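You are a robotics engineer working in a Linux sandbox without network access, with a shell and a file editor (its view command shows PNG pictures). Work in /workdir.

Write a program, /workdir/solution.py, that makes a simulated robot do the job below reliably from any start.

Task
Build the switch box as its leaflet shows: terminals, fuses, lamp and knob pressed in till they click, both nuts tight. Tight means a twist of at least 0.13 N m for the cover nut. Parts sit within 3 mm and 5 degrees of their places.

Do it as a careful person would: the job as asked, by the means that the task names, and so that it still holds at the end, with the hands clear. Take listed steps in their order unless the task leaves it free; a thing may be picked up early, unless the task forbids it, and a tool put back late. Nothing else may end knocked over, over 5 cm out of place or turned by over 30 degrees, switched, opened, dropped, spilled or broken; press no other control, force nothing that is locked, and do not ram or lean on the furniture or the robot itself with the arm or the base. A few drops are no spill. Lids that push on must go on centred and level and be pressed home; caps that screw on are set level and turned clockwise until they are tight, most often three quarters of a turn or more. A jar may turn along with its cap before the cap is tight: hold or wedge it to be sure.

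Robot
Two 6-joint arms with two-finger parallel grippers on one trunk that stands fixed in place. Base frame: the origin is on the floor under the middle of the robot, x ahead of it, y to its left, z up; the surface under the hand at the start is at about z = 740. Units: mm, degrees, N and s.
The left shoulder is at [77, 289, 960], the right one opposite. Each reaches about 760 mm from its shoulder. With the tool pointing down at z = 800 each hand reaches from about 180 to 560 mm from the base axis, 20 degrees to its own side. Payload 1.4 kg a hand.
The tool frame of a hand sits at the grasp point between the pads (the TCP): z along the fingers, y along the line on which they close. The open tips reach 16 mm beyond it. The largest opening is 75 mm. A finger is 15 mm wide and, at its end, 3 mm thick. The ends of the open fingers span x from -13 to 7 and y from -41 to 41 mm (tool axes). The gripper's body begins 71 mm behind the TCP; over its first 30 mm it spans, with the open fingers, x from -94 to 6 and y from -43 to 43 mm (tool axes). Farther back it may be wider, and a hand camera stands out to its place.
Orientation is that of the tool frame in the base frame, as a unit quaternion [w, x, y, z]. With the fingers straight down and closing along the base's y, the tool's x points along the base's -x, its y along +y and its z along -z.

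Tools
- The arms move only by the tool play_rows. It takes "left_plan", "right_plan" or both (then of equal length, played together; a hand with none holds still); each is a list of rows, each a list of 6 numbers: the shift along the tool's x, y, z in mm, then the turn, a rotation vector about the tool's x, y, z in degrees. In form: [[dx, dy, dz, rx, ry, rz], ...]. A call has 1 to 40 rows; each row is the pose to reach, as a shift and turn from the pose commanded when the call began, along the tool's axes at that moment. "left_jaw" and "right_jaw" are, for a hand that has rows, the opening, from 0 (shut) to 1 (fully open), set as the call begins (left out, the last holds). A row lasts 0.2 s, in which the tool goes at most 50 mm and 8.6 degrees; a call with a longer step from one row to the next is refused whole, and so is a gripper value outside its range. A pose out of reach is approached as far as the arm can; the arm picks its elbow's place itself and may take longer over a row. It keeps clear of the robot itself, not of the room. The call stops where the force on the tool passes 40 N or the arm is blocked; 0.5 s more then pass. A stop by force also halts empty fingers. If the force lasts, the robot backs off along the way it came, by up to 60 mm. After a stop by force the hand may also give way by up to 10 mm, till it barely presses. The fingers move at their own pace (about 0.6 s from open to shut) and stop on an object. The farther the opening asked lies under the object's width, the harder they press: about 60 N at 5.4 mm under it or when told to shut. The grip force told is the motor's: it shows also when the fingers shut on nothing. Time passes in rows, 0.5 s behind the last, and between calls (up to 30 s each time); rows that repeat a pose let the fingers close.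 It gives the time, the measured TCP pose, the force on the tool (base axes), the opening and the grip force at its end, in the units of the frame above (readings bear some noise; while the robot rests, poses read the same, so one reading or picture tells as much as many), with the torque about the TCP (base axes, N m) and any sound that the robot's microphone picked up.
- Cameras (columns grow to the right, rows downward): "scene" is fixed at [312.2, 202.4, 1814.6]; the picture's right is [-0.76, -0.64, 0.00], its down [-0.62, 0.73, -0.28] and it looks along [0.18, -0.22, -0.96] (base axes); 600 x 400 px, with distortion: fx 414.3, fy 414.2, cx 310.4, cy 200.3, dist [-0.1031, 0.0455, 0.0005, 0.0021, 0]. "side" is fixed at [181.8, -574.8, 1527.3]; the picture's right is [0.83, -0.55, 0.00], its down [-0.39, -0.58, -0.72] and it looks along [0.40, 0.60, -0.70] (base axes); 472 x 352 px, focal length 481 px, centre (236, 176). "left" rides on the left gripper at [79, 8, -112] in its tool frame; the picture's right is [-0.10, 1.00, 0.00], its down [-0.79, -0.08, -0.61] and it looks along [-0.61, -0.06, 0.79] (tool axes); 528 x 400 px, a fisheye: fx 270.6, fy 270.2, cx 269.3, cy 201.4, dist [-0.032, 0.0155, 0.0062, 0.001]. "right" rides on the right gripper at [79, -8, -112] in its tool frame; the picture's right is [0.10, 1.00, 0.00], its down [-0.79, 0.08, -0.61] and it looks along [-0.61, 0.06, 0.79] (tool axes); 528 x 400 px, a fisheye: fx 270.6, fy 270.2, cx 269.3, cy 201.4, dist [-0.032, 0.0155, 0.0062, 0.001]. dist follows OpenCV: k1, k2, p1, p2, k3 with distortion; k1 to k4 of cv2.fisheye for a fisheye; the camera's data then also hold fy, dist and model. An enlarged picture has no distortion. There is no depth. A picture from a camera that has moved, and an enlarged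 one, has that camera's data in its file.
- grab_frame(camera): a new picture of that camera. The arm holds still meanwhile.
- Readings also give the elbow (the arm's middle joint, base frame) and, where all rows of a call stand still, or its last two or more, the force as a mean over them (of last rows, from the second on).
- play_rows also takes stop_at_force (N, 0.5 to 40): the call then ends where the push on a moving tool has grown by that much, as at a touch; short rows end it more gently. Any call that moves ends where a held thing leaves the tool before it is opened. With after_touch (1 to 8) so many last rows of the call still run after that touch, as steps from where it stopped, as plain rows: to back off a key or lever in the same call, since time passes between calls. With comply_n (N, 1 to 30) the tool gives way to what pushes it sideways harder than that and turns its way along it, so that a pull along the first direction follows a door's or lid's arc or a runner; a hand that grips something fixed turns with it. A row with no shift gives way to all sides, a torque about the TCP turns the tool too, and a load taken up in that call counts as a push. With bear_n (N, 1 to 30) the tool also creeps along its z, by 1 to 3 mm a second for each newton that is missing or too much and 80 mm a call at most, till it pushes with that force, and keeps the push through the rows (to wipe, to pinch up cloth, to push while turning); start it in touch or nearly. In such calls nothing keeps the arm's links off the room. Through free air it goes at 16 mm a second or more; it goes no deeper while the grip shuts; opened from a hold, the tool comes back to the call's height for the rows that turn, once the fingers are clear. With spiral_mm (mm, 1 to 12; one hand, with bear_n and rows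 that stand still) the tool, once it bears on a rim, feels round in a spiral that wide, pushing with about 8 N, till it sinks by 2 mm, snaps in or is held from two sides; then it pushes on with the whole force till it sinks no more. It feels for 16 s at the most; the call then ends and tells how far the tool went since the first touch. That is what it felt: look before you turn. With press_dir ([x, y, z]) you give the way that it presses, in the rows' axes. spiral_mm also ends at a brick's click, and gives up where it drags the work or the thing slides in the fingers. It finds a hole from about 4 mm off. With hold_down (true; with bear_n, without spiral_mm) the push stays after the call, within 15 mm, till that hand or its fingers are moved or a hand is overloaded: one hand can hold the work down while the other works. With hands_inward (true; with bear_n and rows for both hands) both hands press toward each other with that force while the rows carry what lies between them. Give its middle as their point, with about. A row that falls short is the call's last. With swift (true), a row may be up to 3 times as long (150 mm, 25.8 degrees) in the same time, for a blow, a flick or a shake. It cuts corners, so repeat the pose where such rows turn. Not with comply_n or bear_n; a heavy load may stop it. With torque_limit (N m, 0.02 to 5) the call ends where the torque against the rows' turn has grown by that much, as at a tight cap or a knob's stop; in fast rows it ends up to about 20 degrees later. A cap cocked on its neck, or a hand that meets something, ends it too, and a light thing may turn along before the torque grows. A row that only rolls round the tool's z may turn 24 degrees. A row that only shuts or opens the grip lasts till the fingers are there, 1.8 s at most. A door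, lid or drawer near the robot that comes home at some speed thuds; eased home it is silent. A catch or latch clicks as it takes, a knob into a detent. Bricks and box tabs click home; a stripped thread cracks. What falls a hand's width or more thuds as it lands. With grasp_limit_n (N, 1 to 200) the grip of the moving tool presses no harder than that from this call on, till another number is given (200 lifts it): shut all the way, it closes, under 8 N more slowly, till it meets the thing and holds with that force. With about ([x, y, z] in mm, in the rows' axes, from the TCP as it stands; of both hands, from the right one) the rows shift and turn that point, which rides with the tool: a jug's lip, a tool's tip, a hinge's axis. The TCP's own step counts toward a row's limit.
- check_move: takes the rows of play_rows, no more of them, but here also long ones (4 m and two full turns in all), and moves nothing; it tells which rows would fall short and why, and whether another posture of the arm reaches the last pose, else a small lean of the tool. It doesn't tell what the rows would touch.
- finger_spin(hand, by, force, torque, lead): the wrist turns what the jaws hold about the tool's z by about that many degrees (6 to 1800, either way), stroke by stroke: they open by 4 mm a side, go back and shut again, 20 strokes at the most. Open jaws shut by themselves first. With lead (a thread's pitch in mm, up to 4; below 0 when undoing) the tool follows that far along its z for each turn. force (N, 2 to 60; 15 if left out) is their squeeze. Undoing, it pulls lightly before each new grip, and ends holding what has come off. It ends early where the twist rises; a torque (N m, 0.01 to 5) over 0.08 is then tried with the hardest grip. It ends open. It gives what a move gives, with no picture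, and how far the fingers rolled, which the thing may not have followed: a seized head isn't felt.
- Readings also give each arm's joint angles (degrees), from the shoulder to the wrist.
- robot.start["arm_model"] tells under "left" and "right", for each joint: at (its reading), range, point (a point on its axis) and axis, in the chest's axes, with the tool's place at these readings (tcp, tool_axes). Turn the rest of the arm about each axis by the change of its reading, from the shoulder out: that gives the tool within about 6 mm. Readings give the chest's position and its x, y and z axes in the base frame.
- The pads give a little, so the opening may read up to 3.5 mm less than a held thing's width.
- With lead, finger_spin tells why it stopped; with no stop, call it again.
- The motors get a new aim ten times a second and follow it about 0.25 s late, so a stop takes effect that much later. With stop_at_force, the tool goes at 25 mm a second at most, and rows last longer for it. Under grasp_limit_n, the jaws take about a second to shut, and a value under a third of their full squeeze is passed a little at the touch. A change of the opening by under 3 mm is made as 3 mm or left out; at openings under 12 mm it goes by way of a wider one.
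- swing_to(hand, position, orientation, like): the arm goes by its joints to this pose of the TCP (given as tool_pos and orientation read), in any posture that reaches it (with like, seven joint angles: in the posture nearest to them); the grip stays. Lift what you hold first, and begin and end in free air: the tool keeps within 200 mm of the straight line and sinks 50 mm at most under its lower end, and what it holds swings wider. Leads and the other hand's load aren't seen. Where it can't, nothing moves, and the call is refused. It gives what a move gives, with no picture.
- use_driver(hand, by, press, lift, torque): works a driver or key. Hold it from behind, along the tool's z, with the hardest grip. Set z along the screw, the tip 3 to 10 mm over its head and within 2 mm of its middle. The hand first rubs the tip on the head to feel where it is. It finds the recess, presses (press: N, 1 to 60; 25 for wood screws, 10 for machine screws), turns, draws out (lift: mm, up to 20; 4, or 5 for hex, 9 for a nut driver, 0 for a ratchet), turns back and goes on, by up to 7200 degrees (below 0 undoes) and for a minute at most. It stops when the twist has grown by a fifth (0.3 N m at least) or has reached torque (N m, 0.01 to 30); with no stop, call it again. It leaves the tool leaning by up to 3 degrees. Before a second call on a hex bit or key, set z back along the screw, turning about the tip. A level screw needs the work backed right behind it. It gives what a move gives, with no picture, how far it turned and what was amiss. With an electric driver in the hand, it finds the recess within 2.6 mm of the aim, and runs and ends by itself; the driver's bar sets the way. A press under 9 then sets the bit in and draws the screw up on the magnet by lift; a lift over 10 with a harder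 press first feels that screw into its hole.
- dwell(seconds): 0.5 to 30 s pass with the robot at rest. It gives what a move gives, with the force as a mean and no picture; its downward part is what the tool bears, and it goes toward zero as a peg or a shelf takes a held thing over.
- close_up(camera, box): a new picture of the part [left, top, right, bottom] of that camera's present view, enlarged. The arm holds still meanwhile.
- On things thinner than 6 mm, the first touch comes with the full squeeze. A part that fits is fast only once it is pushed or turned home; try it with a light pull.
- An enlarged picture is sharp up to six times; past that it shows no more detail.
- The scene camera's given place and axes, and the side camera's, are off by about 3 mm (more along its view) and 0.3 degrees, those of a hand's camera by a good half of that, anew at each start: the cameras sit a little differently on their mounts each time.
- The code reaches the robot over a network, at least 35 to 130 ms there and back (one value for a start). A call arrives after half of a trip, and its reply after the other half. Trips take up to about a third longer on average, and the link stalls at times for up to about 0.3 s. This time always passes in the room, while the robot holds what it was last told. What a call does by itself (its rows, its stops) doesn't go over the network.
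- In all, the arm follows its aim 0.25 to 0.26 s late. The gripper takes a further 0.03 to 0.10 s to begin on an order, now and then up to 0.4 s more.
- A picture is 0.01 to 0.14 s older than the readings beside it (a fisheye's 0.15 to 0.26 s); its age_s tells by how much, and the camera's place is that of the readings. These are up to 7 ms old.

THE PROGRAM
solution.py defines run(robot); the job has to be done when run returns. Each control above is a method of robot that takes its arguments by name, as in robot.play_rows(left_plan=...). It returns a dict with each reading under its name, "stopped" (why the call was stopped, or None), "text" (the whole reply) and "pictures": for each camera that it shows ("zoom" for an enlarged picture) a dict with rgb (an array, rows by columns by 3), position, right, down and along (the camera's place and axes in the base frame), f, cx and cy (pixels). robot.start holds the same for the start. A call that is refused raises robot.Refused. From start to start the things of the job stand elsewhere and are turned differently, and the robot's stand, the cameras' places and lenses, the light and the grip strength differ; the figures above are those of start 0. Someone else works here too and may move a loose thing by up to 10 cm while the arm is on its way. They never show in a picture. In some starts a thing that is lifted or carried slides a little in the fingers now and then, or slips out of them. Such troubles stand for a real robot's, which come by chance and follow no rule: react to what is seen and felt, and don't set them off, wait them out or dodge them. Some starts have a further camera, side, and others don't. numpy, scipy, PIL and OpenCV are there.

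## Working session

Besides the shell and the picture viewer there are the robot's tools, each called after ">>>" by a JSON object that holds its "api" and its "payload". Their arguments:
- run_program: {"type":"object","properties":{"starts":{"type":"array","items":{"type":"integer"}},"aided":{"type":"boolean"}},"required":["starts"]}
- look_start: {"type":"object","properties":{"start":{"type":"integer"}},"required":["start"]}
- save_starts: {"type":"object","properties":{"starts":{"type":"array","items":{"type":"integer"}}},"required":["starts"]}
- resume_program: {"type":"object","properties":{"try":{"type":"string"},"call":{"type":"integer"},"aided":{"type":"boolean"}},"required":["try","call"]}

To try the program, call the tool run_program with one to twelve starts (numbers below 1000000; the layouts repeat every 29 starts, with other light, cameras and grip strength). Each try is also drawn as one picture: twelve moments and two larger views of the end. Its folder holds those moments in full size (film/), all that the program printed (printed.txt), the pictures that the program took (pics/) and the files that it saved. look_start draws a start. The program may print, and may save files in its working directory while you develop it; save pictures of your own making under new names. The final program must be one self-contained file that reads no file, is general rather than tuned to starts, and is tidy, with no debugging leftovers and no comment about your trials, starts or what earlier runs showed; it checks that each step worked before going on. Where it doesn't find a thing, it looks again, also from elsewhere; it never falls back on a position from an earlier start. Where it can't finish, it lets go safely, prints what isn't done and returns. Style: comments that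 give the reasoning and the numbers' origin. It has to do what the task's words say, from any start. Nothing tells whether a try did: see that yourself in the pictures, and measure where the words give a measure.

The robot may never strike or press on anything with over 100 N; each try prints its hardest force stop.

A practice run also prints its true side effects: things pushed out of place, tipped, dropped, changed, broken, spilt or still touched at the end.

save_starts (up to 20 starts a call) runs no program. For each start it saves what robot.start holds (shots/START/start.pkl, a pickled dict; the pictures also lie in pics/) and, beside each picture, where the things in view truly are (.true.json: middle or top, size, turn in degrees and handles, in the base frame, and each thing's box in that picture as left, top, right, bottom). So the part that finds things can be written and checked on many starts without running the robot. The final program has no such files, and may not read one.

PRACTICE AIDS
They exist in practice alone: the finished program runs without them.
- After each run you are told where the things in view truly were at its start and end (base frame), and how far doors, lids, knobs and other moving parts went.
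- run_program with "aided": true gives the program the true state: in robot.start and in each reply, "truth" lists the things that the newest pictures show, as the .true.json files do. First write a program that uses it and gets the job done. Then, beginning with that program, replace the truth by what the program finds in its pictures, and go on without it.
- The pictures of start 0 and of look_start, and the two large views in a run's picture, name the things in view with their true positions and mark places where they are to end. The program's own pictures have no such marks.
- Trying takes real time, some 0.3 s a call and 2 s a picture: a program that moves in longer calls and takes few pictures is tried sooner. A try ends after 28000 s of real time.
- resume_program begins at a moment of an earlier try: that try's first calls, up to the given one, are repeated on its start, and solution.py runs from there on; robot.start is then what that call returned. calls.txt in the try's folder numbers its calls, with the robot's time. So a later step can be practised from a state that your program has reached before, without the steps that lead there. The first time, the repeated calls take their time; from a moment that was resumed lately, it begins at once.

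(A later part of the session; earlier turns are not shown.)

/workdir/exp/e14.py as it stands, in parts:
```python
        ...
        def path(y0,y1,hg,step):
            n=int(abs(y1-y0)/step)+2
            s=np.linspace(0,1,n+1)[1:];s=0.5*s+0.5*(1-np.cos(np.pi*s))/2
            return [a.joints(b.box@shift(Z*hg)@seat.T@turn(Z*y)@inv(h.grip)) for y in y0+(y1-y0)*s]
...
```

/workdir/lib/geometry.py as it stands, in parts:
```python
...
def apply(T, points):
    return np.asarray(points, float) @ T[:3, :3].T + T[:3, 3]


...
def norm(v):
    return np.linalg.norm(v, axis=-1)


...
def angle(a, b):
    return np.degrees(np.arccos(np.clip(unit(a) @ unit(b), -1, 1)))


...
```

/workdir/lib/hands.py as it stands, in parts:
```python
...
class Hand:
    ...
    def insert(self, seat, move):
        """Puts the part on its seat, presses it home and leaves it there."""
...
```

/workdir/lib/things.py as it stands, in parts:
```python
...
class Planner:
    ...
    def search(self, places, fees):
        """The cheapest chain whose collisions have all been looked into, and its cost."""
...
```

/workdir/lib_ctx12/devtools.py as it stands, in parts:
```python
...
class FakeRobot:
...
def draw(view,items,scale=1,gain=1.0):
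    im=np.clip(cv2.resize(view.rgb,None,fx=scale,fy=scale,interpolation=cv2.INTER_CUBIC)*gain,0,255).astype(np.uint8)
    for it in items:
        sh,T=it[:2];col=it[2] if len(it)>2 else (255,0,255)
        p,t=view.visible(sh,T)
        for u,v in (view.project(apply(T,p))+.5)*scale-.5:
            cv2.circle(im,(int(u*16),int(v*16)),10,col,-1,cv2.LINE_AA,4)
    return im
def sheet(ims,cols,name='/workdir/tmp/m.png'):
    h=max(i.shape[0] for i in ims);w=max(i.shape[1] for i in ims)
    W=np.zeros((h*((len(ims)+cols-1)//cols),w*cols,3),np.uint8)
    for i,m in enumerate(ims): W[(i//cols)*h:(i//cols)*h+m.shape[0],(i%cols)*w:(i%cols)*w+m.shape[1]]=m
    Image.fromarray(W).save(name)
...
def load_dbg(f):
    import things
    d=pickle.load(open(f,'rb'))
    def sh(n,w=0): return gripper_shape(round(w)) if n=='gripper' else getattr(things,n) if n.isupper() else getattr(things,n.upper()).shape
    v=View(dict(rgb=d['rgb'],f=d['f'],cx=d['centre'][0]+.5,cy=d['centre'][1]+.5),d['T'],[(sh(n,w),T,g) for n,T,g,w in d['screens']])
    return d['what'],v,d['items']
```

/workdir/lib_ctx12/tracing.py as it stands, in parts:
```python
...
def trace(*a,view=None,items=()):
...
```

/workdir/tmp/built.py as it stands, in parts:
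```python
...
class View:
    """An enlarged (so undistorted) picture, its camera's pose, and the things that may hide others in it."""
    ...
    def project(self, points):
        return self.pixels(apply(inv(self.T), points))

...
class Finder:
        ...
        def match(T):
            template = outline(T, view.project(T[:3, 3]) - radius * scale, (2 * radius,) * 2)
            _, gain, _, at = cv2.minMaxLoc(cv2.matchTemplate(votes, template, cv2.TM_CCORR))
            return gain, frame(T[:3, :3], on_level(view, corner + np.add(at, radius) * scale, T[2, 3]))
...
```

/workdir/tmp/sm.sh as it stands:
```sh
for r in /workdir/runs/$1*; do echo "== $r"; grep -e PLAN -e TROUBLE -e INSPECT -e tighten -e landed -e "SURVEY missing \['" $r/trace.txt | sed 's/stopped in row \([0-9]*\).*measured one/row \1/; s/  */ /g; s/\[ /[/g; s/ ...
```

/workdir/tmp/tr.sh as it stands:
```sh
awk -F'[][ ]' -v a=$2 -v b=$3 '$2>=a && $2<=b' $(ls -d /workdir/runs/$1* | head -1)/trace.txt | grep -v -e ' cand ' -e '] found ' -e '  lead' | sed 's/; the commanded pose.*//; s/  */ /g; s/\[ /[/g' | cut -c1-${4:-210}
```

```bash
cd /workdir && bash tmp/sm.sh 043_start128 200 | head -120
```

```text
== /workdir/runs/043_start128
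50 PLAN green terminal 2.52 ['r w40 d1.5 CD45>BD45 (0.2,0.0)@-130,130,14', 'r w40 d7.0 BD10>BD10 (0.0,0.0)'] 
80 landed [0. 0. 0.] [1.72 0.42 -4.61 -0.39 -0.67 0.46]
87 INSPECT green terminal [-0.12 0.1 0.78 -0.07 0.1 -0.32] 0.72 
87 PLAN blue terminal 4.70 ['r w22 d1.5 BD0>BD0 (0.0,0.0)@-130,-130,7', 'r w40 d1.5 BD35>CD55 (0.0,0.0)@-70,169,14', 'l w40 d7.0 CD50>CD50 (0.0,1.0)'] 
134 landed [0. 0. 0.] [1.2 -0.4 -4.89 0.57 -0.28 -0.62]
142 INSPECT blue terminal [0.12 0. 0.56 0.59 -0.48 0.93] 0.75 
142 PLAN grey terminal 5.00 ['r w40 d1.5 CD25>CD25 (0.0,0.0)@-126,211,7', 'l w40 d1.5 BD35>CD55 (0.0,0.0)@-66,170,14', 'l w40 d4.0 CD40>CD40 (0.0,1.3)'] 
196 TROUBLE grey terminal the grey terminal has slid too far in the fingers 
223 PLAN grey terminal 2.76 ['r w40 d4.0 CD25>CD25 (0.1,1.6)'] 
238 landed [0. 0. 0.] [0.88 0.76 -6.32 0.05 0.31 -0.03]
248 INSPECT grey terminal [-0.07 -0.19 0.31 0.47 -0. 0.23] 0.75 
248 PLAN fuse carrier 1.22 ['r w42 d1.5 BD5>BD5 (0.0,0.0)'] 
266 landed [0. -0. -0.] [0.17 -0.26 -7.93 -0.08 0.42 -0.41]
274 INSPECT fuse carrier [-0.21 -0.51 -0.58 -0.11 0.33 0.02] 0.69 
274 PLAN fuse carrier 1.36 ['r w18 d1.5 CD15>CD15 (0.0,0.2)'] 
292 landed [0. 0. -0.] [1.27 0.29 -8.07 -0.21 -0.53 0.31]
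300 INSPECT fuse carrier [0.05 -0.19 -1.09 0.09 -0.05 -0.25] 0.68 
300 PLAN cable grommet 2.15 ['l w13 d10.0 CD7>BD20 (0.0,0.0)@-127,31,13', 'l w13 d10.0 CD20>CD20 (0.0,0.0)'] 
333 landed [0. 0. 0.] [0.93 -0.22 -17.69 -0.06 -0.2 -1.07]
340 INSPECT cable grommet [-0.04 0.06 -0.62 -0.16 0.09 0.13] 0.87 
340 PLAN cable grommet 2.19 ['r w28 d7.0 CD40>CD40 (0.0,0.0)@-132,-289,13', 'r w13 d10.0 CD15>CD15 (0.0,0.0)'] 
375 landed [0. 0. 0.] [0.4 -0.32 -17.96 -0.48 -0.57 -0.22]
382 INSPECT cable grommet [-0.08 -0.36 -0.55 0.52 0.04 0.45] 0.79 
382 PLAN cover panel 1.25 ['l w60 d10.0 CD50>CD50 (0.0,0.2)'] 
401 landed [0. -0. -0.] [-0.23 0.09 -15.94 0.02 -0.13 0.38]
414 landed [1.5 -0.08 -0. ] [-0.5 0.21 -16.49 0.37 0.37 0.32]
423 landed [-1.5 0.08 0. ] [0.67 -0.31 -15.98 -0.25 -0.64 -0.11]
431 landed [0. -0. -0.] [0.46 0.18 -16.75 0.4 0.06 0.35]
443 landed [3. -0.16 -0. ] [-2.47 -0.2 -16.04 -0.28 0.34 -0.08]
456 landed [-3. 0.16 0. ] [4.31 -0.23 -10.74 -0.92 -1.03 -0.04]
463 INSPECT cover panel [-0.47 -0.23 -0.64 -0.08 0.06 -0.15] 0.95 
463 PLAN cover nut 1.60 ['r w21 d1.5 CD45>CD45 (0.0,0.4)'] 
485 landed [0. 0. -0.] [0.47 0.55 -13.37 0.21 0.01 0.19]
507 landed [-1.21 -0.89 0. ] [1.36 1.37 -13.57 -0.03 0.08 0.01]
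528 landed [2.42 1.77 -0. ] [-2.09 -1.65 -13.51 -0.14 -0.32 -0.06]
538 landed [-2.42 -1.77 0. ] [2.29 2.01 -13.48 0.72 -1.65 0.32]
546 landed [3.63 2.66 -0. ] [-3.08 -2.3 -13.49 -0.74 0.78 0.04]
556 landed [-3.63 -2.66 0. ] [3.85 2.81 -13.72 0.37 -0.23 -0.28]
559 TROUBLE cover nut the cover nut does not go in 
586 PLAN cover nut 1.63 ['l w21 d1.5 CD40>CD40 (0.0,0.4)'] 
607 landed [0. -0. -0.] [0.68 -0.41 -13.33 -0.69 0.38 -0.53]
634 landed [-1.22 0.88 0. ] [2.24 -2. -13.19 -0.01 -0.23 -0.14]
644 landed [0. -0. -0.] [0.51 -0.69 -13.12 0.17 0.29 0.04]
657 landed [2.43 -1.76 -0. ] [-0.34 -0.19 -6.13 0.14 -0.41 -0.01]
661 PLAN turning r w21 d1.5 CD30>CD30 (0.0,0.4) 
666 INSPECT cover nut [0.26 0.17 6.3 -0.12 -0.01 0. ] 0.62 
722 tighten free [0.13 -0.13 0.05] [-5.3 -4.4 12.7] 53.10 [2.77 -1.51 3.57 0.6 -0.9 107.78] [] 
731 tighten free [0.02 -0.05 0.05] [-0.5 -1.6 13. ] 53.30 [2.25 0.55 3.31 0.94 -0.52 107.85] [] 
737 tighten stop row 7 [-0.03 -0.25 -0.13] [-2.3 -0.2 2.2] 52.80 [0.34 1.09 0.53 -0.29 -0.86 24.59] [] 
744 INSPECT cover nut [0.46 0.57 -0.3 -0.13 0.14 0. ] 0.60 
744 PLAN cover nut 1.09 ['r w21 d4.0 CD10>CD10 (0.0,0.0)'] 
761 landed [0. 0. -0.] [0.65 0.15 -9.05 -0.62 -0.28 1.54]
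765 PLAN turning r w21 d4.0 CD10>CD10 (0.0,0.0) 
768 INSPECT cover nut [0.36 -0.2 5.85 0.16 0.09 -0. ] 0.51 
838 tighten free [-0.14 0.21 0.02] [5.1 2.4 9.9] 53.10 [1.28 -2.2 2.14 -0.07 0.7 155.66] [] 
846 tighten stop row 32 [0.12 -0.24 -0.16] [-0.1 -0.3 3.2] 52.80 [1.42 -2.77 0.78 0.42 -0.16 125.5 ] [] 
852 tighten stop row 4 [-0.09 -0.12 -0.19] [0.2 0.3 1.8] 53.40 [0.36 -0.71 0.16 0.02 0.03 7.47] [] 
859 INSPECT cover nut [0.49 -0.13 -0.1 0.07 0.26 -0. ] 0.53 
859 PLAN fluted knob 1.22 ['r w27 d1.5 CD14>BD20 (0.0,0.0)'] 
873 landed [-0. 0. -0.] [0.32 -0.29 -4.88 0.55 0.34 1.03]
881 INSPECT fluted knob [-0.01 -0.36 3.11 -0.33 0.01 -0. ] 0.63 
897 INSPECT fluted knob [-0.13 -0.41 2.37 -0.26 0.03 -0. ] 0.57 
914 INSPECT fluted knob [-0.46 -0.26 4.59 -0.32 -0.04 -0. ] 0.45 
930 INSPECT fluted knob [-0.12 -0.38 2.87 -0.2 -0.03 -0. ] 0.55 
947 INSPECT fluted knob [-0.18 -0.42 2.37 -0.26 -0.08 -0. ] 0.56 
964 INSPECT fluted knob [-0.15 -0.35 2.63 -0.19 -0.1 0. ] 0.52 
981 INSPECT fluted knob [-0.17 -0.38 2.3 -0.24 -0.08 -0. ] 0.54 
998 INSPECT fluted knob [-0.14 -0.39 2.37 -0.25 -0.07 -0. ] 0.57 
```

```bash
cd /workdir && grep -h -e TROUBLE runs/0[2-4]*/trace.txt | sed 's/^\[[^]]*\] TROUBLE //; s/stopped in row.*/stopped/' | sed -E 's/^(green|blue|grey) terminal //; s/^(fuse carrier|cable grommet|cover panel|cover nut|fluted knob|pilot lamp) //' | sort | uniq -c | sort -rn | head -40; grep -e "not in the fingers" -e "does not sit" -e "slid too far" runs/0[2-4]*/trace.txt | cut -c1-150; bash tmp/tr.sh 043_start116 54 72 200
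```

```text
     26 stopped
     11 the box is not to be seen 
      9 the fluted knob is not where it was 
      9 no grey terminal is to be seen 
      6 the fingers meet something at the grey terminal 
      5 the right hand does not find the box 
      5 the fluted knob does not go in 
      5 the fingers meet something at the blue terminal 
      4 the grey terminal had to be shoved into the open 
      3 the fingers meet something at the fuse carrier 
      3 the cable grommet is not where it was 
      2 the grey terminal has slid too far in the fingers 
      2 the grey terminal does not sit in the fingers as it should 
      2 the fuse carrier is not where it was 
      2 the fuse carrier has slid too far in the fingers 
      2 the fingers miss the nut 
      2 the fingers meet something at the cable grommet 
      2 the cover nut does not go in 
      2 the blue terminal had to be shoved into the open 
      1 the left hand does not find the box 
      1 the grey terminal is not where it was 
      1 the grey terminal is not on its seat 
      1 the grey terminal does not go in 
      1 the green terminal is not where it was 
      1 the green terminal does not sit in the fingers as it should 
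      1 the fuse carrier does not sit in the fingers as it should 
      1 the fluted knob has slid too far in the fingers 
      1 the fingers miss the fuse carrier 
      1 the fingers meet something at the pilot lamp 
      1 the cable grommet had to be shoved into the open 
      1 the cable grommet does not go in 
      1 the blue terminal is not where it was 
      1 no fluted knob is to be seen 
runs/026_start5/trace.txt:[159 390s] TROUBLE grey terminal the grey terminal has slid too far in the fingers 
runs/026_start5/trace.txt:[217 528s] TROUBLE grey terminal the grey terminal does not sit in the fingers as it should 
runs/027_start38/trace.txt:[297 848s] TROUBLE grey terminal the grey terminal does not sit in the fingers as it should 
runs/034_start85/trace.txt:[1404 4042s] TROUBLE fluted knob the fluted knob has slid too far in the fingers 
runs/035_start68/trace.txt:[277 707s] TROUBLE fuse carrier the fuse carrier has slid too far in the fingers 
runs/035_start68/trace.txt:[325 822s] TROUBLE fuse carrier the fuse carrier has slid too far in the fingers 
runs/037_start55/trace.txt:[254 726s] TROUBLE fuse carrier the fuse carrier does not sit in the fingers as it should 
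runs/043_start116/trace.txt:[67 246s] TROUBLE green terminal the green terminal does not sit in the fingers as it should 
runs/043_start128/trace.txt:[196 594s] TROUBLE grey terminal the grey terminal has slid too far in the fingers 
[54 214s] play r 1 [39.98 38.89 102. 36.9 -2.41 80.7 ] [0.02 -0.09 -0.13 -0.14 0. -0.02] [-0.5 -1.6 -0.5] 54.00 
[55 216s] play r 11 [39.56 32.21 97.98 47.37 -2.42 81.01] [0.02 -1.21 -0.7 0.36 0.01 0.29] [-1. -0.8 -2.3] 54.00 
[56 218s] play r 11 [53.42 47.7 85.72 59.92 -34.49 62.89] [0.36 1.02 -0.76 0.39 -0.51 -0.44] [-1.3 -3.3 0.8] 54.00 
[57 219s] refit green terminal 177 0.84 1.39 [398.33 -99.91 760.47] [-1.57 -0.78 1.47] [-0.33 0.08 -0.1 ] [49.84 49.96 50.05 50.04 1.17 18.99 19.16 18.92] #16
[58 221s] play r 10 [53.88 52.6 86.89 54.29 -34.41 62.5 ] [0.47 1.16 0.52 -0.5 -0.6 -0.52] [0.3 -1.2 1.8] 54.00 
[58 221s] settle 0 [-0.67 0.41 -0.16 -0.1 0.02 0.1 ] 
[59 222s] play r 8 [54.11 54.97 87.1 52.01 -34.41 62.3 ] [0.33 0.92 0.45 -0.38 -0.6 -0.4 ] [-0.5 -1.4 1.5] 54.00 
[59 222s] settle 0 [-0.01 -0.07 0.69 -0.01 -0.02 0.06] 
[59 222s] at grasp [0.43 0.5 1.38 -0.02 -0.04 0.15] 
[60 225s] play r 1 [54.13 54.99 87.11 52.01 -34.49 62.3 ] [0.3 0.9 0.44 -0.38 -0.52 -0.4 ] [-0.5 -1.7 1.8] 39.10 
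[60 225s] shut 39.10 59.80 
[61 230s] play r 11 [53.85 48.03 85.32 60.6 -34.57 62.5 ] [-0.12 -1.63 -0.04 0.04 -0.43 0.41] [1.7 2.9 -1.5] 39.10 
[62 237s] play r 25 [30.26 58.99 59.21 22.61 43.12 44.59] [-0.42 1.43 -1.52 -0.53 0.87 -0.61] [-7.1 -2.8 -0.1] 39.10 
[63 239s] grip green terminal 39.10 156 0.84 1.30 [-0.4 -0.15 -1.15 0.34 0.97 -0.72] #17
[64 240s] learn right 1 1056 0.80 1.54 [1.1 0.12 -0.1 -0.04 -0.1 0.05] #18
[64 240s] box [0.01 0.12 -0. 0. -0. 0.02] 
[65 244s] play r 11 [30.04 65.69 56.61 19.72 44.02 43.99] [-0.39 0.93 -0.4 -0.94 0.9 -0.77] [-8.3 -3.1 1.2] 39.10 
[66 245s] learn right 1 149 0.68 0.21 [0.08 -0.03 0.1 -0.01 -0.04 -0.01] #19
[66 245s] box [0.03 0.1 -0. 0. -0. 0.02] 
[67 246s] grip green terminal 39.10 0 0.00 0.00 [0. -0. 0. -0. 0. 0.] #20
[67 246s] TROUBLE green terminal the green terminal does not sit in the fingers as it should 
[68 248s] play r 2 [30.13 65.68 56.5 19.81 44.01 44. ] [-0.09 -0.19 -0.01 -0.13 0.02 -0.01] [-2.1 0. 1. ] 39.10 
[69 251s] play r 11 [29.92 60.31 56.09 24.59 44.1 44.1 ] [-0.21 -2.52 0.23 -0.46 0.84 -0.73] [-1. -0.2 -2.3] 39.10 
[70 261s] play r 25 [53.61 47.93 85.31 60.49 -34.09 62.5 ] [0.28 0.87 0.78 0.46 -0.9 0.64] [0.3 -0.9 1.5] 39.10 
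[71 266s] play r 15 [54.02 54.97 86.69 52.61 -34.1 62.3 ] [0.35 0.85 0.55 -0.7 -1.01 0.72] [0.2 -0.8 0.8] 39.10 
[72 267s] play r 2 [53.95 54.88 86.7 52.61 -34.02 62.3 ] [0.06 -0.13 -0.12 -0.05 -0.09 -0.01] [-1.1 -2.5 0.2] 39.10 
```

```bash
cd /workdir && cat tmp/raw.py; grep -e PLAN runs/043_start116/trace.txt | head -3 | cut -c1-200; python3 tmp/raw.py 043_start116 480 1 17 19 20
```

```text
import sys;sys.path.insert(0,'/workdir/lib')
from devtools import *
# raw.py RUN size overlay ids...: crops round the fitted item
run=glob.glob(f'/workdir/runs/{sys.argv[1]}*')[0];S=int(sys.argv[2]);ov=int(sys.argv[3]);ims=[]
import things
for n in sys.argv[4:]:
    w,v,items=load_dbg(f'{run}/dbg/{int(n):03d}.pkl');nm,T=items[0];sh=getattr(things,nm) if nm.isupper() else getattr(things,nm.upper()).shape
    uv=v.project(apply(T,sh.corners));c=(uv.min(0)+uv.max(0))/2;h=np.ptp(uv,axis=0).max()/2*1.2;k=S/2/h
    v2=View(dict(rgb=cv2.warpAffine(v.rgb,np.array([[k,0,S/2-k*c[0]],[0,k,S/2-k*c[1]]]),(S,S),flags=cv2.INTER_CUBIC),f=v.f*k,cx=(v.centre[0]-c[0])*k+S/2+.5,cy=(v.centre[1]-c[1])*k+S/2+.5),v.T,v.screens)
    v2.rgb=(255*(v2.rgb/255.)**.6).astype(np.uint8)
    ims.append(draw(v2,[(sh,T)] if ov else []))
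sheet(ims,min(len(ims),1400//S))
[42 187s] PLAN green terminal 3.34 ['r w40 d4.0 BD0>BD0 (0.0,0.0)@-130,-170,7', 'r w40 d1.5 BD35>CD55 (0.0,1.0)'] 
[88 309s] PLAN green terminal 2.57 ['l w40 d1.5 CD45>BD45 (0.2,0.0)@-130,-30,14', 'l w40 d10.0 CD30>CD30 (0.0,0.1)'] 
[124 425s] PLAN blue terminal 2.80 ['l w40 d1.5 CD45>BD45 (0.2,0.0)@-130,-30,14', 'l w40 d1.5 CD40>CD40 (0.0,0.1)'] 
```

View /workdir/tmp/m.png

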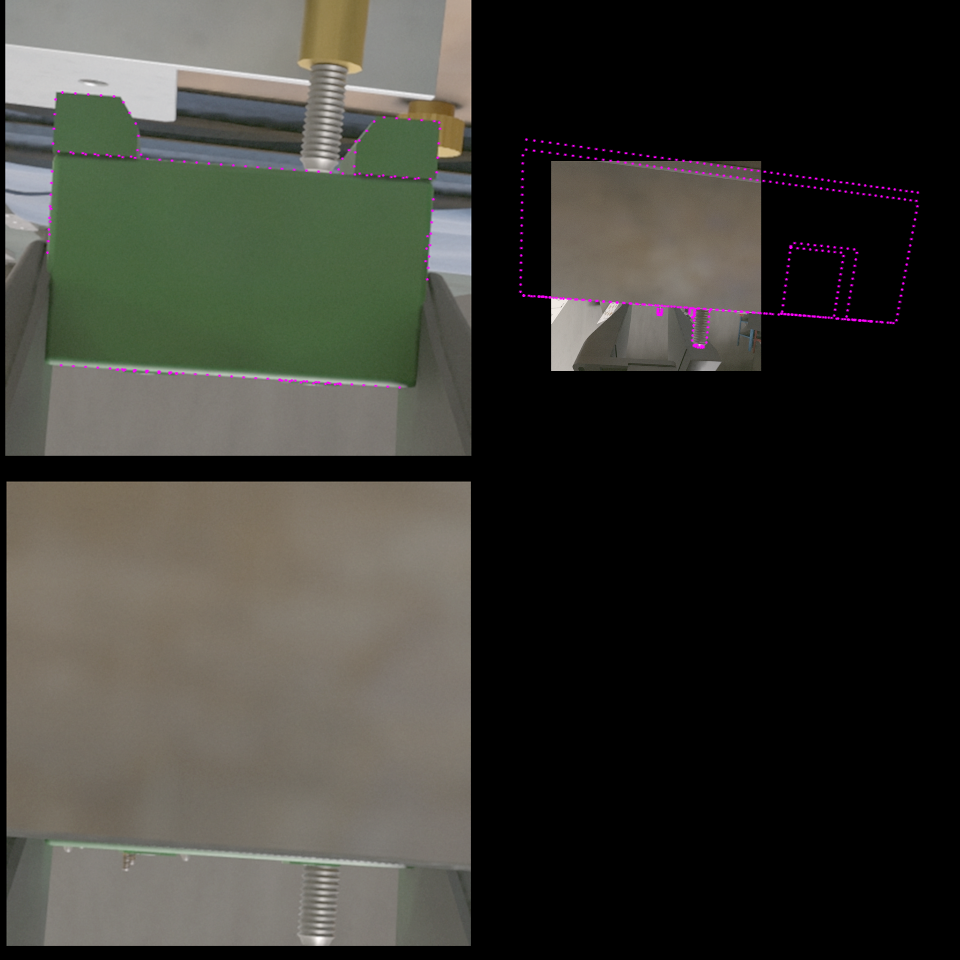

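```bash
cd /workdir && cat > tmp/g1.py <<'EOF'
import sys,re;sys.path.insert(0,'/workdir/lib')
from devtools import *
import things
n=0
for run in sorted(glob.glob('/workdir/runs/03[4-9]*')+glob.glob('/workdir/runs/04*')):
    try: L=open(run+'/trace.txt').read().splitlines()
    except: continue
    for l in L:
        m=re.match(r'\[(\d+) \d+s\] grip (.*?) ([\d.]+) (\d+) ([\d.]+) ([\d.]+) \[(.*)\] +#(\d+)',l)
        if m:
            n+=1;c=np.array(m[7].split(),float)
            if abs(c[4])>3.5 or float(m[5])<.6 or norm(c[:3])>3.5: print(run[14:],m[1],m[2],m[4],m[5],c,'#'+m[8])
print(n)
EOF
python3 tmp/g1.py | cut -c1-140
```

```text
034_start85 265 fuse carrier 97 0.73 [-2.8  -0.15  2.84 -0.16  0.81  0.31] #54
034_start85 504 cover nut 86 0.51 [ 0.17  0.   -0.24  0.02  0.26 -0.  ] #108
034_start85 508 cover nut 85 0.53 [-0.    0.01 -0.01  0.01 -0.38 -0.  ] #111
034_start85 921 fluted knob 74 0.59 [ 0.04  0.02 -0.15  0.07  0.72 -0.05] #182
034_start85 1020 fluted knob 77 0.59 [ 0.14  0.23 -0.22 -0.45  0.22  0.34] #200
034_start85 1087 fluted knob 88 0.59 [ 1.01  0.18 -1.33 -0.11  1.72  0.08] #209
034_start85 1091 fluted knob 88 0.58 [ 0.02  0.03  0.    0.04  0.01 -0.04] #212
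034_start85 1230 fluted knob 85 0.56 [ 2.25 -0.12 -2.99  0.27 -1.41 -0.3 ] #233
034_start85 1248 fluted knob 84 0.55 [ 0.36 -0.   -0.54 -0.05  0.11  0.06] #240
034_start85 1262 fluted knob 83 0.54 [ 0.13 -0.02 -0.19 -0.09  0.13  0.12] #244
034_start85 1276 fluted knob 83 0.53 [ 0.16 -0.   -0.3  -0.07  0.12  0.09] #246
034_start85 1290 fluted knob 83 0.58 [-0.02 -0.03 -0.04  0.02  0.2  -0.03] #248
034_start85 1378 fluted knob 63 0.67 [ 1.45  0.02 -1.91 -0.29  3.71 -0.24] #259
034_start85 1396 fluted knob 50 0.77 [-0.33  0.03  0.52  0.05  3.66  0.04] #266
034_start85 1466 fluted knob 80 0.59 [ 0.04 -0.01 -0.05  0.03 -0.01 -0.02] #278
034_start85 1474 fluted knob 79 0.58 [-0.04  0.04  0.06  0.05  0.09 -0.04] #280
034_start85 1482 fluted knob 78 0.59 [-0.01 -0.13  0.02 -0.33  0.21  0.25] #282
034_start85 1550 fluted knob 85 0.52 [ 0.16  0.14 -0.48 -0.54  2.7   0.31] #291
034_start85 1554 fluted knob 86 0.58 [ 0.16 -0.03 -0.25 -0.05  0.04  0.03] #294
034_start85 1563 fluted knob 86 0.56 [ 0.12 -0.05 -0.18 -0.33  0.19  0.21] #296
034_start85 1571 fluted knob 86 0.59 [-0.15  0.06  0.15  0.15  0.37 -0.09] #298
034_start85 1580 fluted knob 86 0.58 [-0.05 -0.07  0.09 -0.19  0.04  0.12] #300
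034_start85 1589 fluted knob 86 0.56 [ 0.1   0.01 -0.21  0.03  0.35 -0.02] #302
035_start68 82 green terminal 154 0.83 [ 3.5  -0.09  1.16 -0.25  0.37  0.24] #20
035_start68 263 fuse carrier 147 0.54 [-1.36  0.09  0.9  -0.42 -0.48 -0.55] #55
035_start68 277 fuse carrier 154 0.66 [-0.17 -0.19  0.17  0.21  6.24 -0.02] #57
035_start68 325 fuse carrier 153 0.63 [ 0.06 -0.1   0.07 -0.09  5.78 -0.18] #64
035_start68 446 fuse carrier 92 0.91 [ 0.17  0.16 -3.59  0.03 -0.78 -0.06] #85
035_start68 461 fuse carrier 83 0.59 [-2.21 -0.19 -0.76 -0.05  0.93 -0.1 ] #88
035_start68 632 cover nut 85 0.47 [-0.29 -0.12  0.44 -0.02 -0.74  0.  ] #130
035_start68 636 cover nut 84 0.52 [ 0.14  0.01 -0.21 -0.07 -0.18  0.01] #133
035_start68 725 cover nut 93 0.57 [-0.45 -0.03  1.18 -0.    0.39  0.33] #143
035_start68 1013 pilot lamp 125 0.55 [-0.61  0.05  0.92 -0.13 -0.12  0.07] #185
036_start36 147 grey terminal 123 0.62 [-2.93  0.05  2.75  0.08  0.05 -0.39] #35
036_start36 168 grey terminal 63 0.58 [-0.36  0.13  0.48  0.1   0.8   0.05] #40
036_start36 378 cover nut 93 0.58 [-1.37  0.09  1.18  0.11 -0.54 -0.06] #88
036_start36 389 cover nut 93 0.58 [ 0.02 -0.02 -0.08 -0.05 -0.02  0.03] #93
036_start36 489 cover nut 89 0.52 [-1.06 -0.13  1.12 -0.16 -0.49  0.05] #108
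036_start36 493 cover nut 89 0.56 [-0.11 -0.1   0.29 -0.32 -0.07  0.1 ] #111
036_start36 618 pilot lamp 94 0.55 [-0.63 -0.05  1.29 -0.24 -3.79 -0.  ] #129
036_start36 622 pilot lamp 93 0.58 [ 0.55 -0.1  -0.87 -0.17 -0.33 -0.01] #132
036_start42 409 cover nut 92 0.47 [-1.84 -0.02 -0.75  0.01 -0.27 -0.  ] #92
036_start42 413 cover nut 92 0.48 [-0.01  0.02  0.06 -0.   -0.26 -0.  ] #95
036_start42 648 pilot lamp 125 0.56 [-1.32  0.07  2.06 -1.16  1.33  0.54] #130
036_start46 564 cover nut 126 0.45 [-0.27 -0.16  0.26 -0.39 -1.09  0.01] #115
036_start46 579 cover nut 119 0.54 [ 0.18  0.01  1.27  0.08 -1.7   0.05] #117
037_start45 201 grey terminal 147 0.58 [-0.13  0.16 -0.03 -0.12 -0.15 -0.43] #42
037_start45 468 cover nut 86 0.47 [ 0.47  0.08 -0.08 -0.19 -1.15  0.03] #93
037_start45 472 cover nut 86 0.45 [-0.03  0.07  0.05 -0.06 -0.56  0.01] #96
037_start45 479 cover nut 86 0.45 [-0.19 -0.02  0.25 -0.15 -0.51  0.02] #98
037_start45 722 pilot lamp 148 0.56 [-1.64  0.11  2.43 -0.17  1.68  0.1 ] #133
037_start45 726 pilot lamp 148 0.58 [-0.27 -0.03  0.57 -0.23 -0.07  0.15] #136
037_start50 104 blue terminal 123 0.66 [-2.56  0.15  3.25 -0.09 -0.38 -0.12] #24
037_start50 125 blue terminal 61 0.70 [-2.11 -0.04  2.8  -0.01  0.99 -0.03] #29
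037_start50 149 blue terminal 119 0.76 [  0.58   0.18  -1.28  -0.03 -31.53   0.17] #34
037_start53 138 grey terminal 120 0.76 [-4.29  0.19  6.66 -0.03 17.15 -0.17] #33
037_start53 581 cover nut 115 0.58 [ 0.14  0.02  0.66  0.03 -0.66  0.02] #116
037_start53 728 pilot lamp 101 0.55 [-0.45  0.02  1.22 -0.01  0.3   0.  ] #139
037_start53 732 pilot lamp 103 0.57 [ 0.14 -0.06 -0.39 -0.41  0.19  0.  ] #142
037_start55 254 fuse carrier 0 0.00 [ 0. -0.  0. -0.  0.  0.] #58
037_start55 420 cover nut 91 0.46 [-0.7  -0.03  0.62 -0.33 -0.24  0.06] #97
037_start55 424 cover nut 91 0.48 [-0.1  -0.09  0.2  -0.39 -0.19  0.07] #100
037_start55 683 pilot lamp 149 0.45 [ 0.12 -0.04 -0.52 -2.19  0.99  1.23] #140
037_start55 687 pilot lamp 149 0.58 [-0.05 -0.17  0.11 -1.17 -0.9   0.73] #143
037_start62 355 grey terminal 120 0.77 [-3.93  0.12  6.58  0.11 12.2  -0.05] #51
037_start62 566 cover nut 85 0.49 [-0.19  0.01  0.04 -0.32 -0.75  0.05] #105
037_start62 570 cover nut 85 0.50 [-0.02  0.04  0.06 -0.28 -0.29  0.04] #108
037_start62 847 pilot lamp 65 0.72 [-2.45  0.1   2.56 -0.12  6.08 -0.04] #149
038_start67 55 green terminal 176 0.77 [ 2.18 -0.13 -2.86  0.79 -0.43 -0.01] #15
041_start62 180 grey terminal 120 0.76 [-4.    0.19  5.97  0.14 11.94 -0.02] #41
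041_start62 202 grey terminal 148 0.59 [-0.46  0.1   0.52 -0.02  0.59 -0.08] #47
041_start62 439 cover nut 83 0.49 [ 0.13  0.11 -0.37  0.12 -0.95 -0.02] #105
041_start62 443 cover nut 83 0.49 [ 0.13 -0.09  0.01 -0.25 -0.96  0.04] #108
041_start62 449 cover nut 83 0.49 [-0.2  -0.08  0.33 -0.13 -0.16  0.02] #110
041_start62 459 cover nut 83 0.51 [ 0.19  0.27 -0.43  0.44 -0.13 -0.07] #112
041_start62 466 cover nut 83 0.51 [-0.15 -0.14  0.3   0.14 -0.1  -0.02] #114
041_start67 455 cover nut 91 0.58 [-0.89 -0.01  0.45 -0.1  -0.47  0.04] #107
041_start67 459 cover nut 91 0.56 [-0.04 -0.05  0.15 -0.07 -0.22  0.03] #110
041_start67 477 cover nut 87 0.51 [-1.24 -0.04  1.06 -0.35 -0.3   0.09] #114
041_start67 481 cover nut 87 0.53 [ 0.01  0.01  0.12  0.06  0.05 -0.02] #117
041_start67 560 pilot lamp 95 0.58 [-1.15  0.01  0.6  -0.08  0.99  0.  ] #135
041_start67 564 pilot lamp 95 0.58 [ 0.15 -0.06 -0.29  0.05 -0.24  0.  ] #138
043_start116 67 green terminal 0 0.00 [ 0. -0.  0. -0.  0.  0.] #20
043_start116 173 grey terminal 123 0.55 [-2.88  0.1   3.41 -0.05 -0.52 -0.09] #41
043_start116 382 cover nut 88 0.53 [-1.03  0.12  1.26 -0.08 -0.32  0.02] #92
043_start116 386 cover nut 88 0.52 [-0.15 -0.11  0.39 -0.27 -0.25  0.09] #95
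043_start116 394 cover nut 88 0.51 [ 0.14 -0.03 -0.3  -0.24 -0.26  0.07] #97
043_start118 161 grey terminal 122 0.79 [-1.06  0.05  4.15 -0.15 11.67 -0.23] #35
043_start118 177 grey terminal 136 0.57 [ 0.33 -0.1  -0.14 -0.1  -0.19 -0.2 ] #38
043_start118 181 grey terminal 136 0.59 [-0.09 -0.1  -0.19 -0.21 -0.03 -0.07] #41
043_start118 253 grey terminal 138 0.59 [-0.08  0.02  0.15  0.01 -0.03 -0.01] #55
043_start118 313 grey terminal 127 0.58 [-0.57  0.08  0.5   0.01  0.12 -0.12] #60
043_start118 317 grey terminal 117 0.72 [ -6.38  -0.2    5.02  -0.05 -16.13   0.12] #63
043_start119 133 grey terminal 123 0.51 [-2.76  0.11  3.32 -0.07 -0.16 -0.16] #31
043_start119 335 cover panel 330 0.91 [ 2.93  0.1   5.54 -0.06 -6.11  0.17] #78
043_start119 357 cover nut 91 0.58 [-0.16  0.06  1.05  0.09 -0.28 -0.04] #85
043_start119 361 cover nut 91 0.58 [-0.03  0.06  0.07  0.39 -0.05 -0.14] #88
043_start119 368 cover nut 91 0.56 [-0.06 -0.01 -0.    0.14 -0.41 -0.05] #90
043_start119 446 cover nut 94 0.53 [-1.02 -0.    0.59  0.17 -0.42 -0.05] #101
043_start119 450 cover nut 94 0.52 [-0.22 -0.01  0.51  0.04 -0.05 -0.01] #104
043_start119 458 cover nut 94 0.51 [ 0.   -0.02 -0.06 -0.05 -0.2   0.02] #106
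043_start119 584 pilot lamp 101 0.57 [-1.1  -0.1   1.28 -0.24  0.67 -0.  ] #124
043_start121 334 cover nut 91 0.52 [-1.07  0.06  1.22 -0.24 -0.08  0.09] #83
043_start121 338 cover nut 91 0.57 [ 0.03 -0.02  0.02 -0.12 -0.16  0.05] #86
043_start121 347 cover nut 91 0.57 [-0.03 -0.01  0.    0.01 -0.06 -0.  ] #88
043_start121 436 cover nut 93 0.51 [-0.79 -0.07  0.71 -0.35 -0.63  0.1 ] #101
043_start121 440 cover nut 93 0.52 [ 0.01  0.01  0.1  -0.26  0.01  0.06] #104
043_start121 566 pilot lamp 101 0.52 [-0.53 -0.    0.76  0.26  0.44  0.  ] #123
043_start121 570 pilot lamp 100 0.59 [ 0.24  0.04 -0.53 -0.12  0.16  0.  ] #126
043_start122 362 cover nut 83 0.50 [-0.18 -0.15  0.61  0.21 -0.39 -0.05] #88
043_start122 366 cover nut 83 0.51 [ 0.06 -0.01 -0.04  0.02 -0.12 -0.  ] #91
043_start124 169 grey terminal 120 0.77 [-5.36  0.    6.36 -0.01 12.19 -0.01] #37
043_start124 518 cover nut 91 0.53 [-1.38  0.08  0.67 -0.   -0.9  -0.  ] #116
043_start124 522 cover nut 91 0.53 [ 0.04 -0.05 -0.02 -0.16 -0.12  0.05] #119
043_start124 621 cover nut 96 0.52 [-0.78  0.04  0.8  -0.11 -0.95  0.04] #131
043_start124 625 cover nut 95 0.54 [-0.12  0.03  0.33 -0.2   0.18  0.07] #134
043_start124 730 pilot lamp 89 0.58 [-0.31 -0.08  0.58 -0.12  0.83 -0.01] #152
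043_start127 64 green terminal 123 0.69 [-2.03  0.12  2.99  0.12 -0.15 -0.  ] #15
043_start127 246 fuse carrier 60 0.59 [ 0.3   0.03 -0.88 -0.19 -0.18 -0.02] #54
043_start127 368 cover nut 87 0.43 [-0.19 -0.09 -1.09 -0.2   0.41  0.02] #86
043_start127 372 cover nut 87 0.47 [ 0.41  0.04 -0.6  -0.05  0.27  0.  ] #89
043_start127 467 cover nut 91 0.50 [-0.98 -0.07  0.93  0.2  -0.17 -0.07] #100
043_start127 471 cover nut 91 0.54 [-0.04  0.01  0.1  -0.02 -0.12  0.01] #103
043_start127 625 pilot lamp 142 0.55 [-1.51 -0.11  1.19 -0.38  1.17  0.29] #126
043_start128 59 green terminal 122 0.68 [-2.65  0.11  2.38 -0.01 -0.8  -0.18] #15
043_start128 186 grey terminal 68 0.69 [ 1.75 -0.24  2.54 -0.59 14.28  0.43] #42
043_start128 189 grey terminal 181 0.69 [ -1.3    0.21  -2.55   0.03 -12.91  -0.63] #43
043_start128 195 grey terminal 35 0.72 [ 2.91 -0.21  2.53 -0.12 28.25 -0.13] #47
043_start128 753 cover nut 84 0.45 [-0.89 -0.07 -0.24 -0.27 -0.13  0.04] #157
043_start128 757 cover nut 84 0.50 [ 0.02 -0.04  0.06 -0.33 -0.17  0.06] #160
043_start130 369 cover nut 85 0.44 [ 0.34 -0.16  0.35 -0.2  -0.21  0.05] #86
043_start130 373 cover nut 85 0.46 [-0.22 -0.03  0.39 -0.22 -0.43  0.04] #89
043_start130 596 pilot lamp 151 0.48 [-0.99 -0.11  1.57 -0.65  0.93  0.4 ] #124
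831
```

```bash
cd /workdir && cat > tmp/i1.py <<'EOF'
import sys,re;sys.path.insert(0,'/workdir/lib')
from devtools import *
import things,collections
R=collections.defaultdict(list)
for run in sorted(glob.glob('/workdir/runs/042*')+glob.glob('/workdir/runs/043*')+glob.glob('/workdir/runs/037*')):
    try: L=open(run+'/trace.txt').read().splitlines()
    except: continue
    for i,l in enumerate(L):
        m=re.match(r'\[(\d+) \d+s\] INSPECT (.*?) \[(.*)\] ([\d.]+)',l)
        if m:
            k=int(re.search(r'#(\d+)',L[i-1])[1]);w,v,items=load_dbg(f'{run}/dbg/{k:03d}.pkl');T=items[0][1]
            c=np.array(m[3].split(),float)
            R[m[2].split()[-1]].append((round(angle(v.T[:3,3]-T[:3,3],Z)),round(float(c[2]),1)))
for k,v in R.items(): print(k,' '.join(f'{a}:{b}' for a,b in sorted(v)))
EOF
python3 tmp/i1.py; sed -n '/def hides/,/^$/p' lib/shapes.py
```

```text
terminal 11:-6.9 16:0.8 19:-0.1 20:0.2 23:0.1 23:0.4 24:0.2 24:0.2 24:0.3 24:0.4 39:-5.0 41:0.3 41:0.4 42:-0.1 42:0.3 42:0.4 42:0.5 43:0.3 43:0.3 43:0.3 43:0.4 44:0.3 48:0.3 50:0.6 51:0.3 52:0.3 53:0.2 53:0.4 53:0.4 54:0.3 55:0.4 55:0.5 56:0.4 56:0.4 56:0.6 57:0.5 58:0.4 59:0.5 61:0.6 62:0.5 62:0.6 64:1.4 64:1.6 64:1.6 65:0.4 65:0.7 65:1.7 66:1.7 66:1.9 67:-0.4 67:1.6 67:1.6 67:1.7 67:1.8 68:1.4 68:1.5 68:1.5 68:1.5 68:1.6 68:1.6 68:1.6 68:1.6 68:1.6 68:1.6 68:1.6 68:1.7 68:1.7 69:1.5 69:1.5 69:1.6 69:1.6 69:1.6 69:1.6 69:1.6 69:1.6 69:1.6 69:1.6 69:1.6 69:1.6 69:1.7 69:1.7 69:1.7 69:1.7 70:1.5 70:1.5 70:1.6 70:1.6 70:1.6 70:1.6 70:1.6 70:1.6 70:1.6 70:1.7 70:1.7 70:1.7 70:1.7 70:1.7 70:1.7 71:1.5 71:1.5 71:1.6 71:1.6 71:1.6 71:1.6 71:1.7 71:1.7
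carrier 19:-0.6 35:-1.1 38:-1.1 39:-1.3 41:-1.2 42:-1.0 43:-0.7 44:-0.8 45:-1.1 48:-1.0 51:-0.9 51:-0.4 53:-0.9 56:-0.7 57:-0.8 57:-0.6 58:-0.5 61:-1.0 66:-0.2 67:-0.6 67:-0.4 67:-0.2 68:-0.5 68:0.2 71:-0.5 72:-0.2
grommet 34:-0.4 34:-0.1 35:-0.9 35:-0.7 35:-0.7 35:-0.6 36:-0.7 36:-0.7 36:-0.7 36:-0.6 36:-0.5 36:-0.4 36:-0.4 36:-0.4 36:-0.2 37:-0.3 39:-1.4 39:-0.6 39:-0.6 41:-0.1 43:-0.6 49:-0.1 50:-1.5 51:-0.7 51:-0.1 61:-0.3
panel 38:-0.8 38:-0.7 38:-0.6 39:-0.7 39:-0.2 40:-0.8 42:-0.6 42:-0.4 42:-0.3 43:-1.0 47:-0.9 48:-0.6 56:-0.6
nut 27:0.2 29:6.2 31:-0.4 31:1.0 31:1.1 32:-0.4 32:-0.3 32:-0.3 32:-0.1 32:5.5 32:6.9 33:0.9 33:5.5 33:5.8 33:6.9 34:6.1 35:0.1 35:0.5 35:1.0 35:6.1 36:-0.1 36:0.7 36:0.8 36:5.9 36:6.5 36:6.8 37:6.0 37:6.0 41:0.5 42:-0.2 42:-0.2 42:0.8 43:1.2 43:5.6 43:6.5 43:6.6 43:6.7 46:-0.3 46:6.3 47:5.9 47:6.2 47:6.3 48:0.3 48:6.1 48:6.4 50:0.7 51:-0.3 51:-0.1 51:5.7 51:6.5 52:0.3 52:0.3 52:6.3 52:6.3 56:0.4 57:0.1 57:0.1 58:0.2 58:0.3 58:0.3 59:0.5 71:0.8 80:0.3
knob 9:2.4 9:2.4 9:2.4 9:2.6 9:2.9 9:3.1 9:4.6 10:2.3 12:-0.5 15:-2.5 16:-0.0 20:0.1 20:0.4 24:0.4 39:0.5 44:0.2 47:-0.0 51:-0.2 51:1.1 52:0.8 54:-0.5 60:-0.1
lamp 6:-0.9 9:1.8 13:1.1 19:-0.6 22:-0.1 23:-0.7 23:-0.3 45:-0.8 46:-0.9 47:-0.3 48:-0.7 52:-0.8
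    def hides(self, points, eye, grow=-0.12):
        """Which points the solids, grown by `grow`, hide from `eye`."""
        normal, offset = self.planes[..., :3], self.planes[..., 3] + self.rounding - np.float32(grow)
        start = (normal @ eye.astype(np.float32) + offset)[..., None]
        rate = normal @ (points - eye).astype(np.float32).T
        t = -start / np.where(np.abs(rate) < 1e-6, np.float32(1e-6), rate)
        enter = np.where(rate <= -1e-6, t, 0).max(axis=1)
        leave = np.where(rate > -1e-6, t, 1).min(axis=1)
        return (enter < np.minimum(leave, 1)).any(axis=0)
```

```bash
cd /workdir && cat > tmp/raw2.py <<'EOF'
import sys;sys.path.insert(0,'/workdir/lib')
from devtools import *
import things
# raw2.py size overlay RUN:id ...: crops round the fitted item
S=int(sys.argv[1]);ov=int(sys.argv[2]);ims=[]
for a in sys.argv[3:]:
    r,n=a.split(':');run=glob.glob(f'/workdir/runs/{r}*')[0]
    w,v,items=load_dbg(f'{run}/dbg/{int(n):03d}.pkl');nm,T=items[0];sh=getattr(things,nm) if nm.isupper() else getattr(things,nm.upper()).shape
    uv=v.project(apply(T,sh.corners));c=(uv.min(0)+uv.max(0))/2;h=np.ptp(uv,axis=0).max()/2*1.25;k=S/2/h
    v2=View(dict(rgb=cv2.warpAffine(v.rgb,np.array([[k,0,S/2-k*c[0]],[0,k,S/2-k*c[1]]]),(S,S),flags=cv2.INTER_CUBIC),f=v.f*k,cx=(v.centre[0]-c[0])*k+S/2+.5,cy=(v.centre[1]-c[1])*k+S/2+.5),v.T,v.screens)
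    v2.rgb=(255*(v2.rgb/255.)**.6).astype(np.uint8)
    ims.append(draw(v2,[(sh,T)] if ov else []))
sheet(ims,min(len(ims),1400//S))
EOF
python3 tmp/raw2.py 460 1 043_start118:35 043_start124:37 043_start116:41 043_start119:31 043_start128:15 043_start118:63 043_start128:42 043_start128:43 043_start128:47
```

```text
(no output)
```

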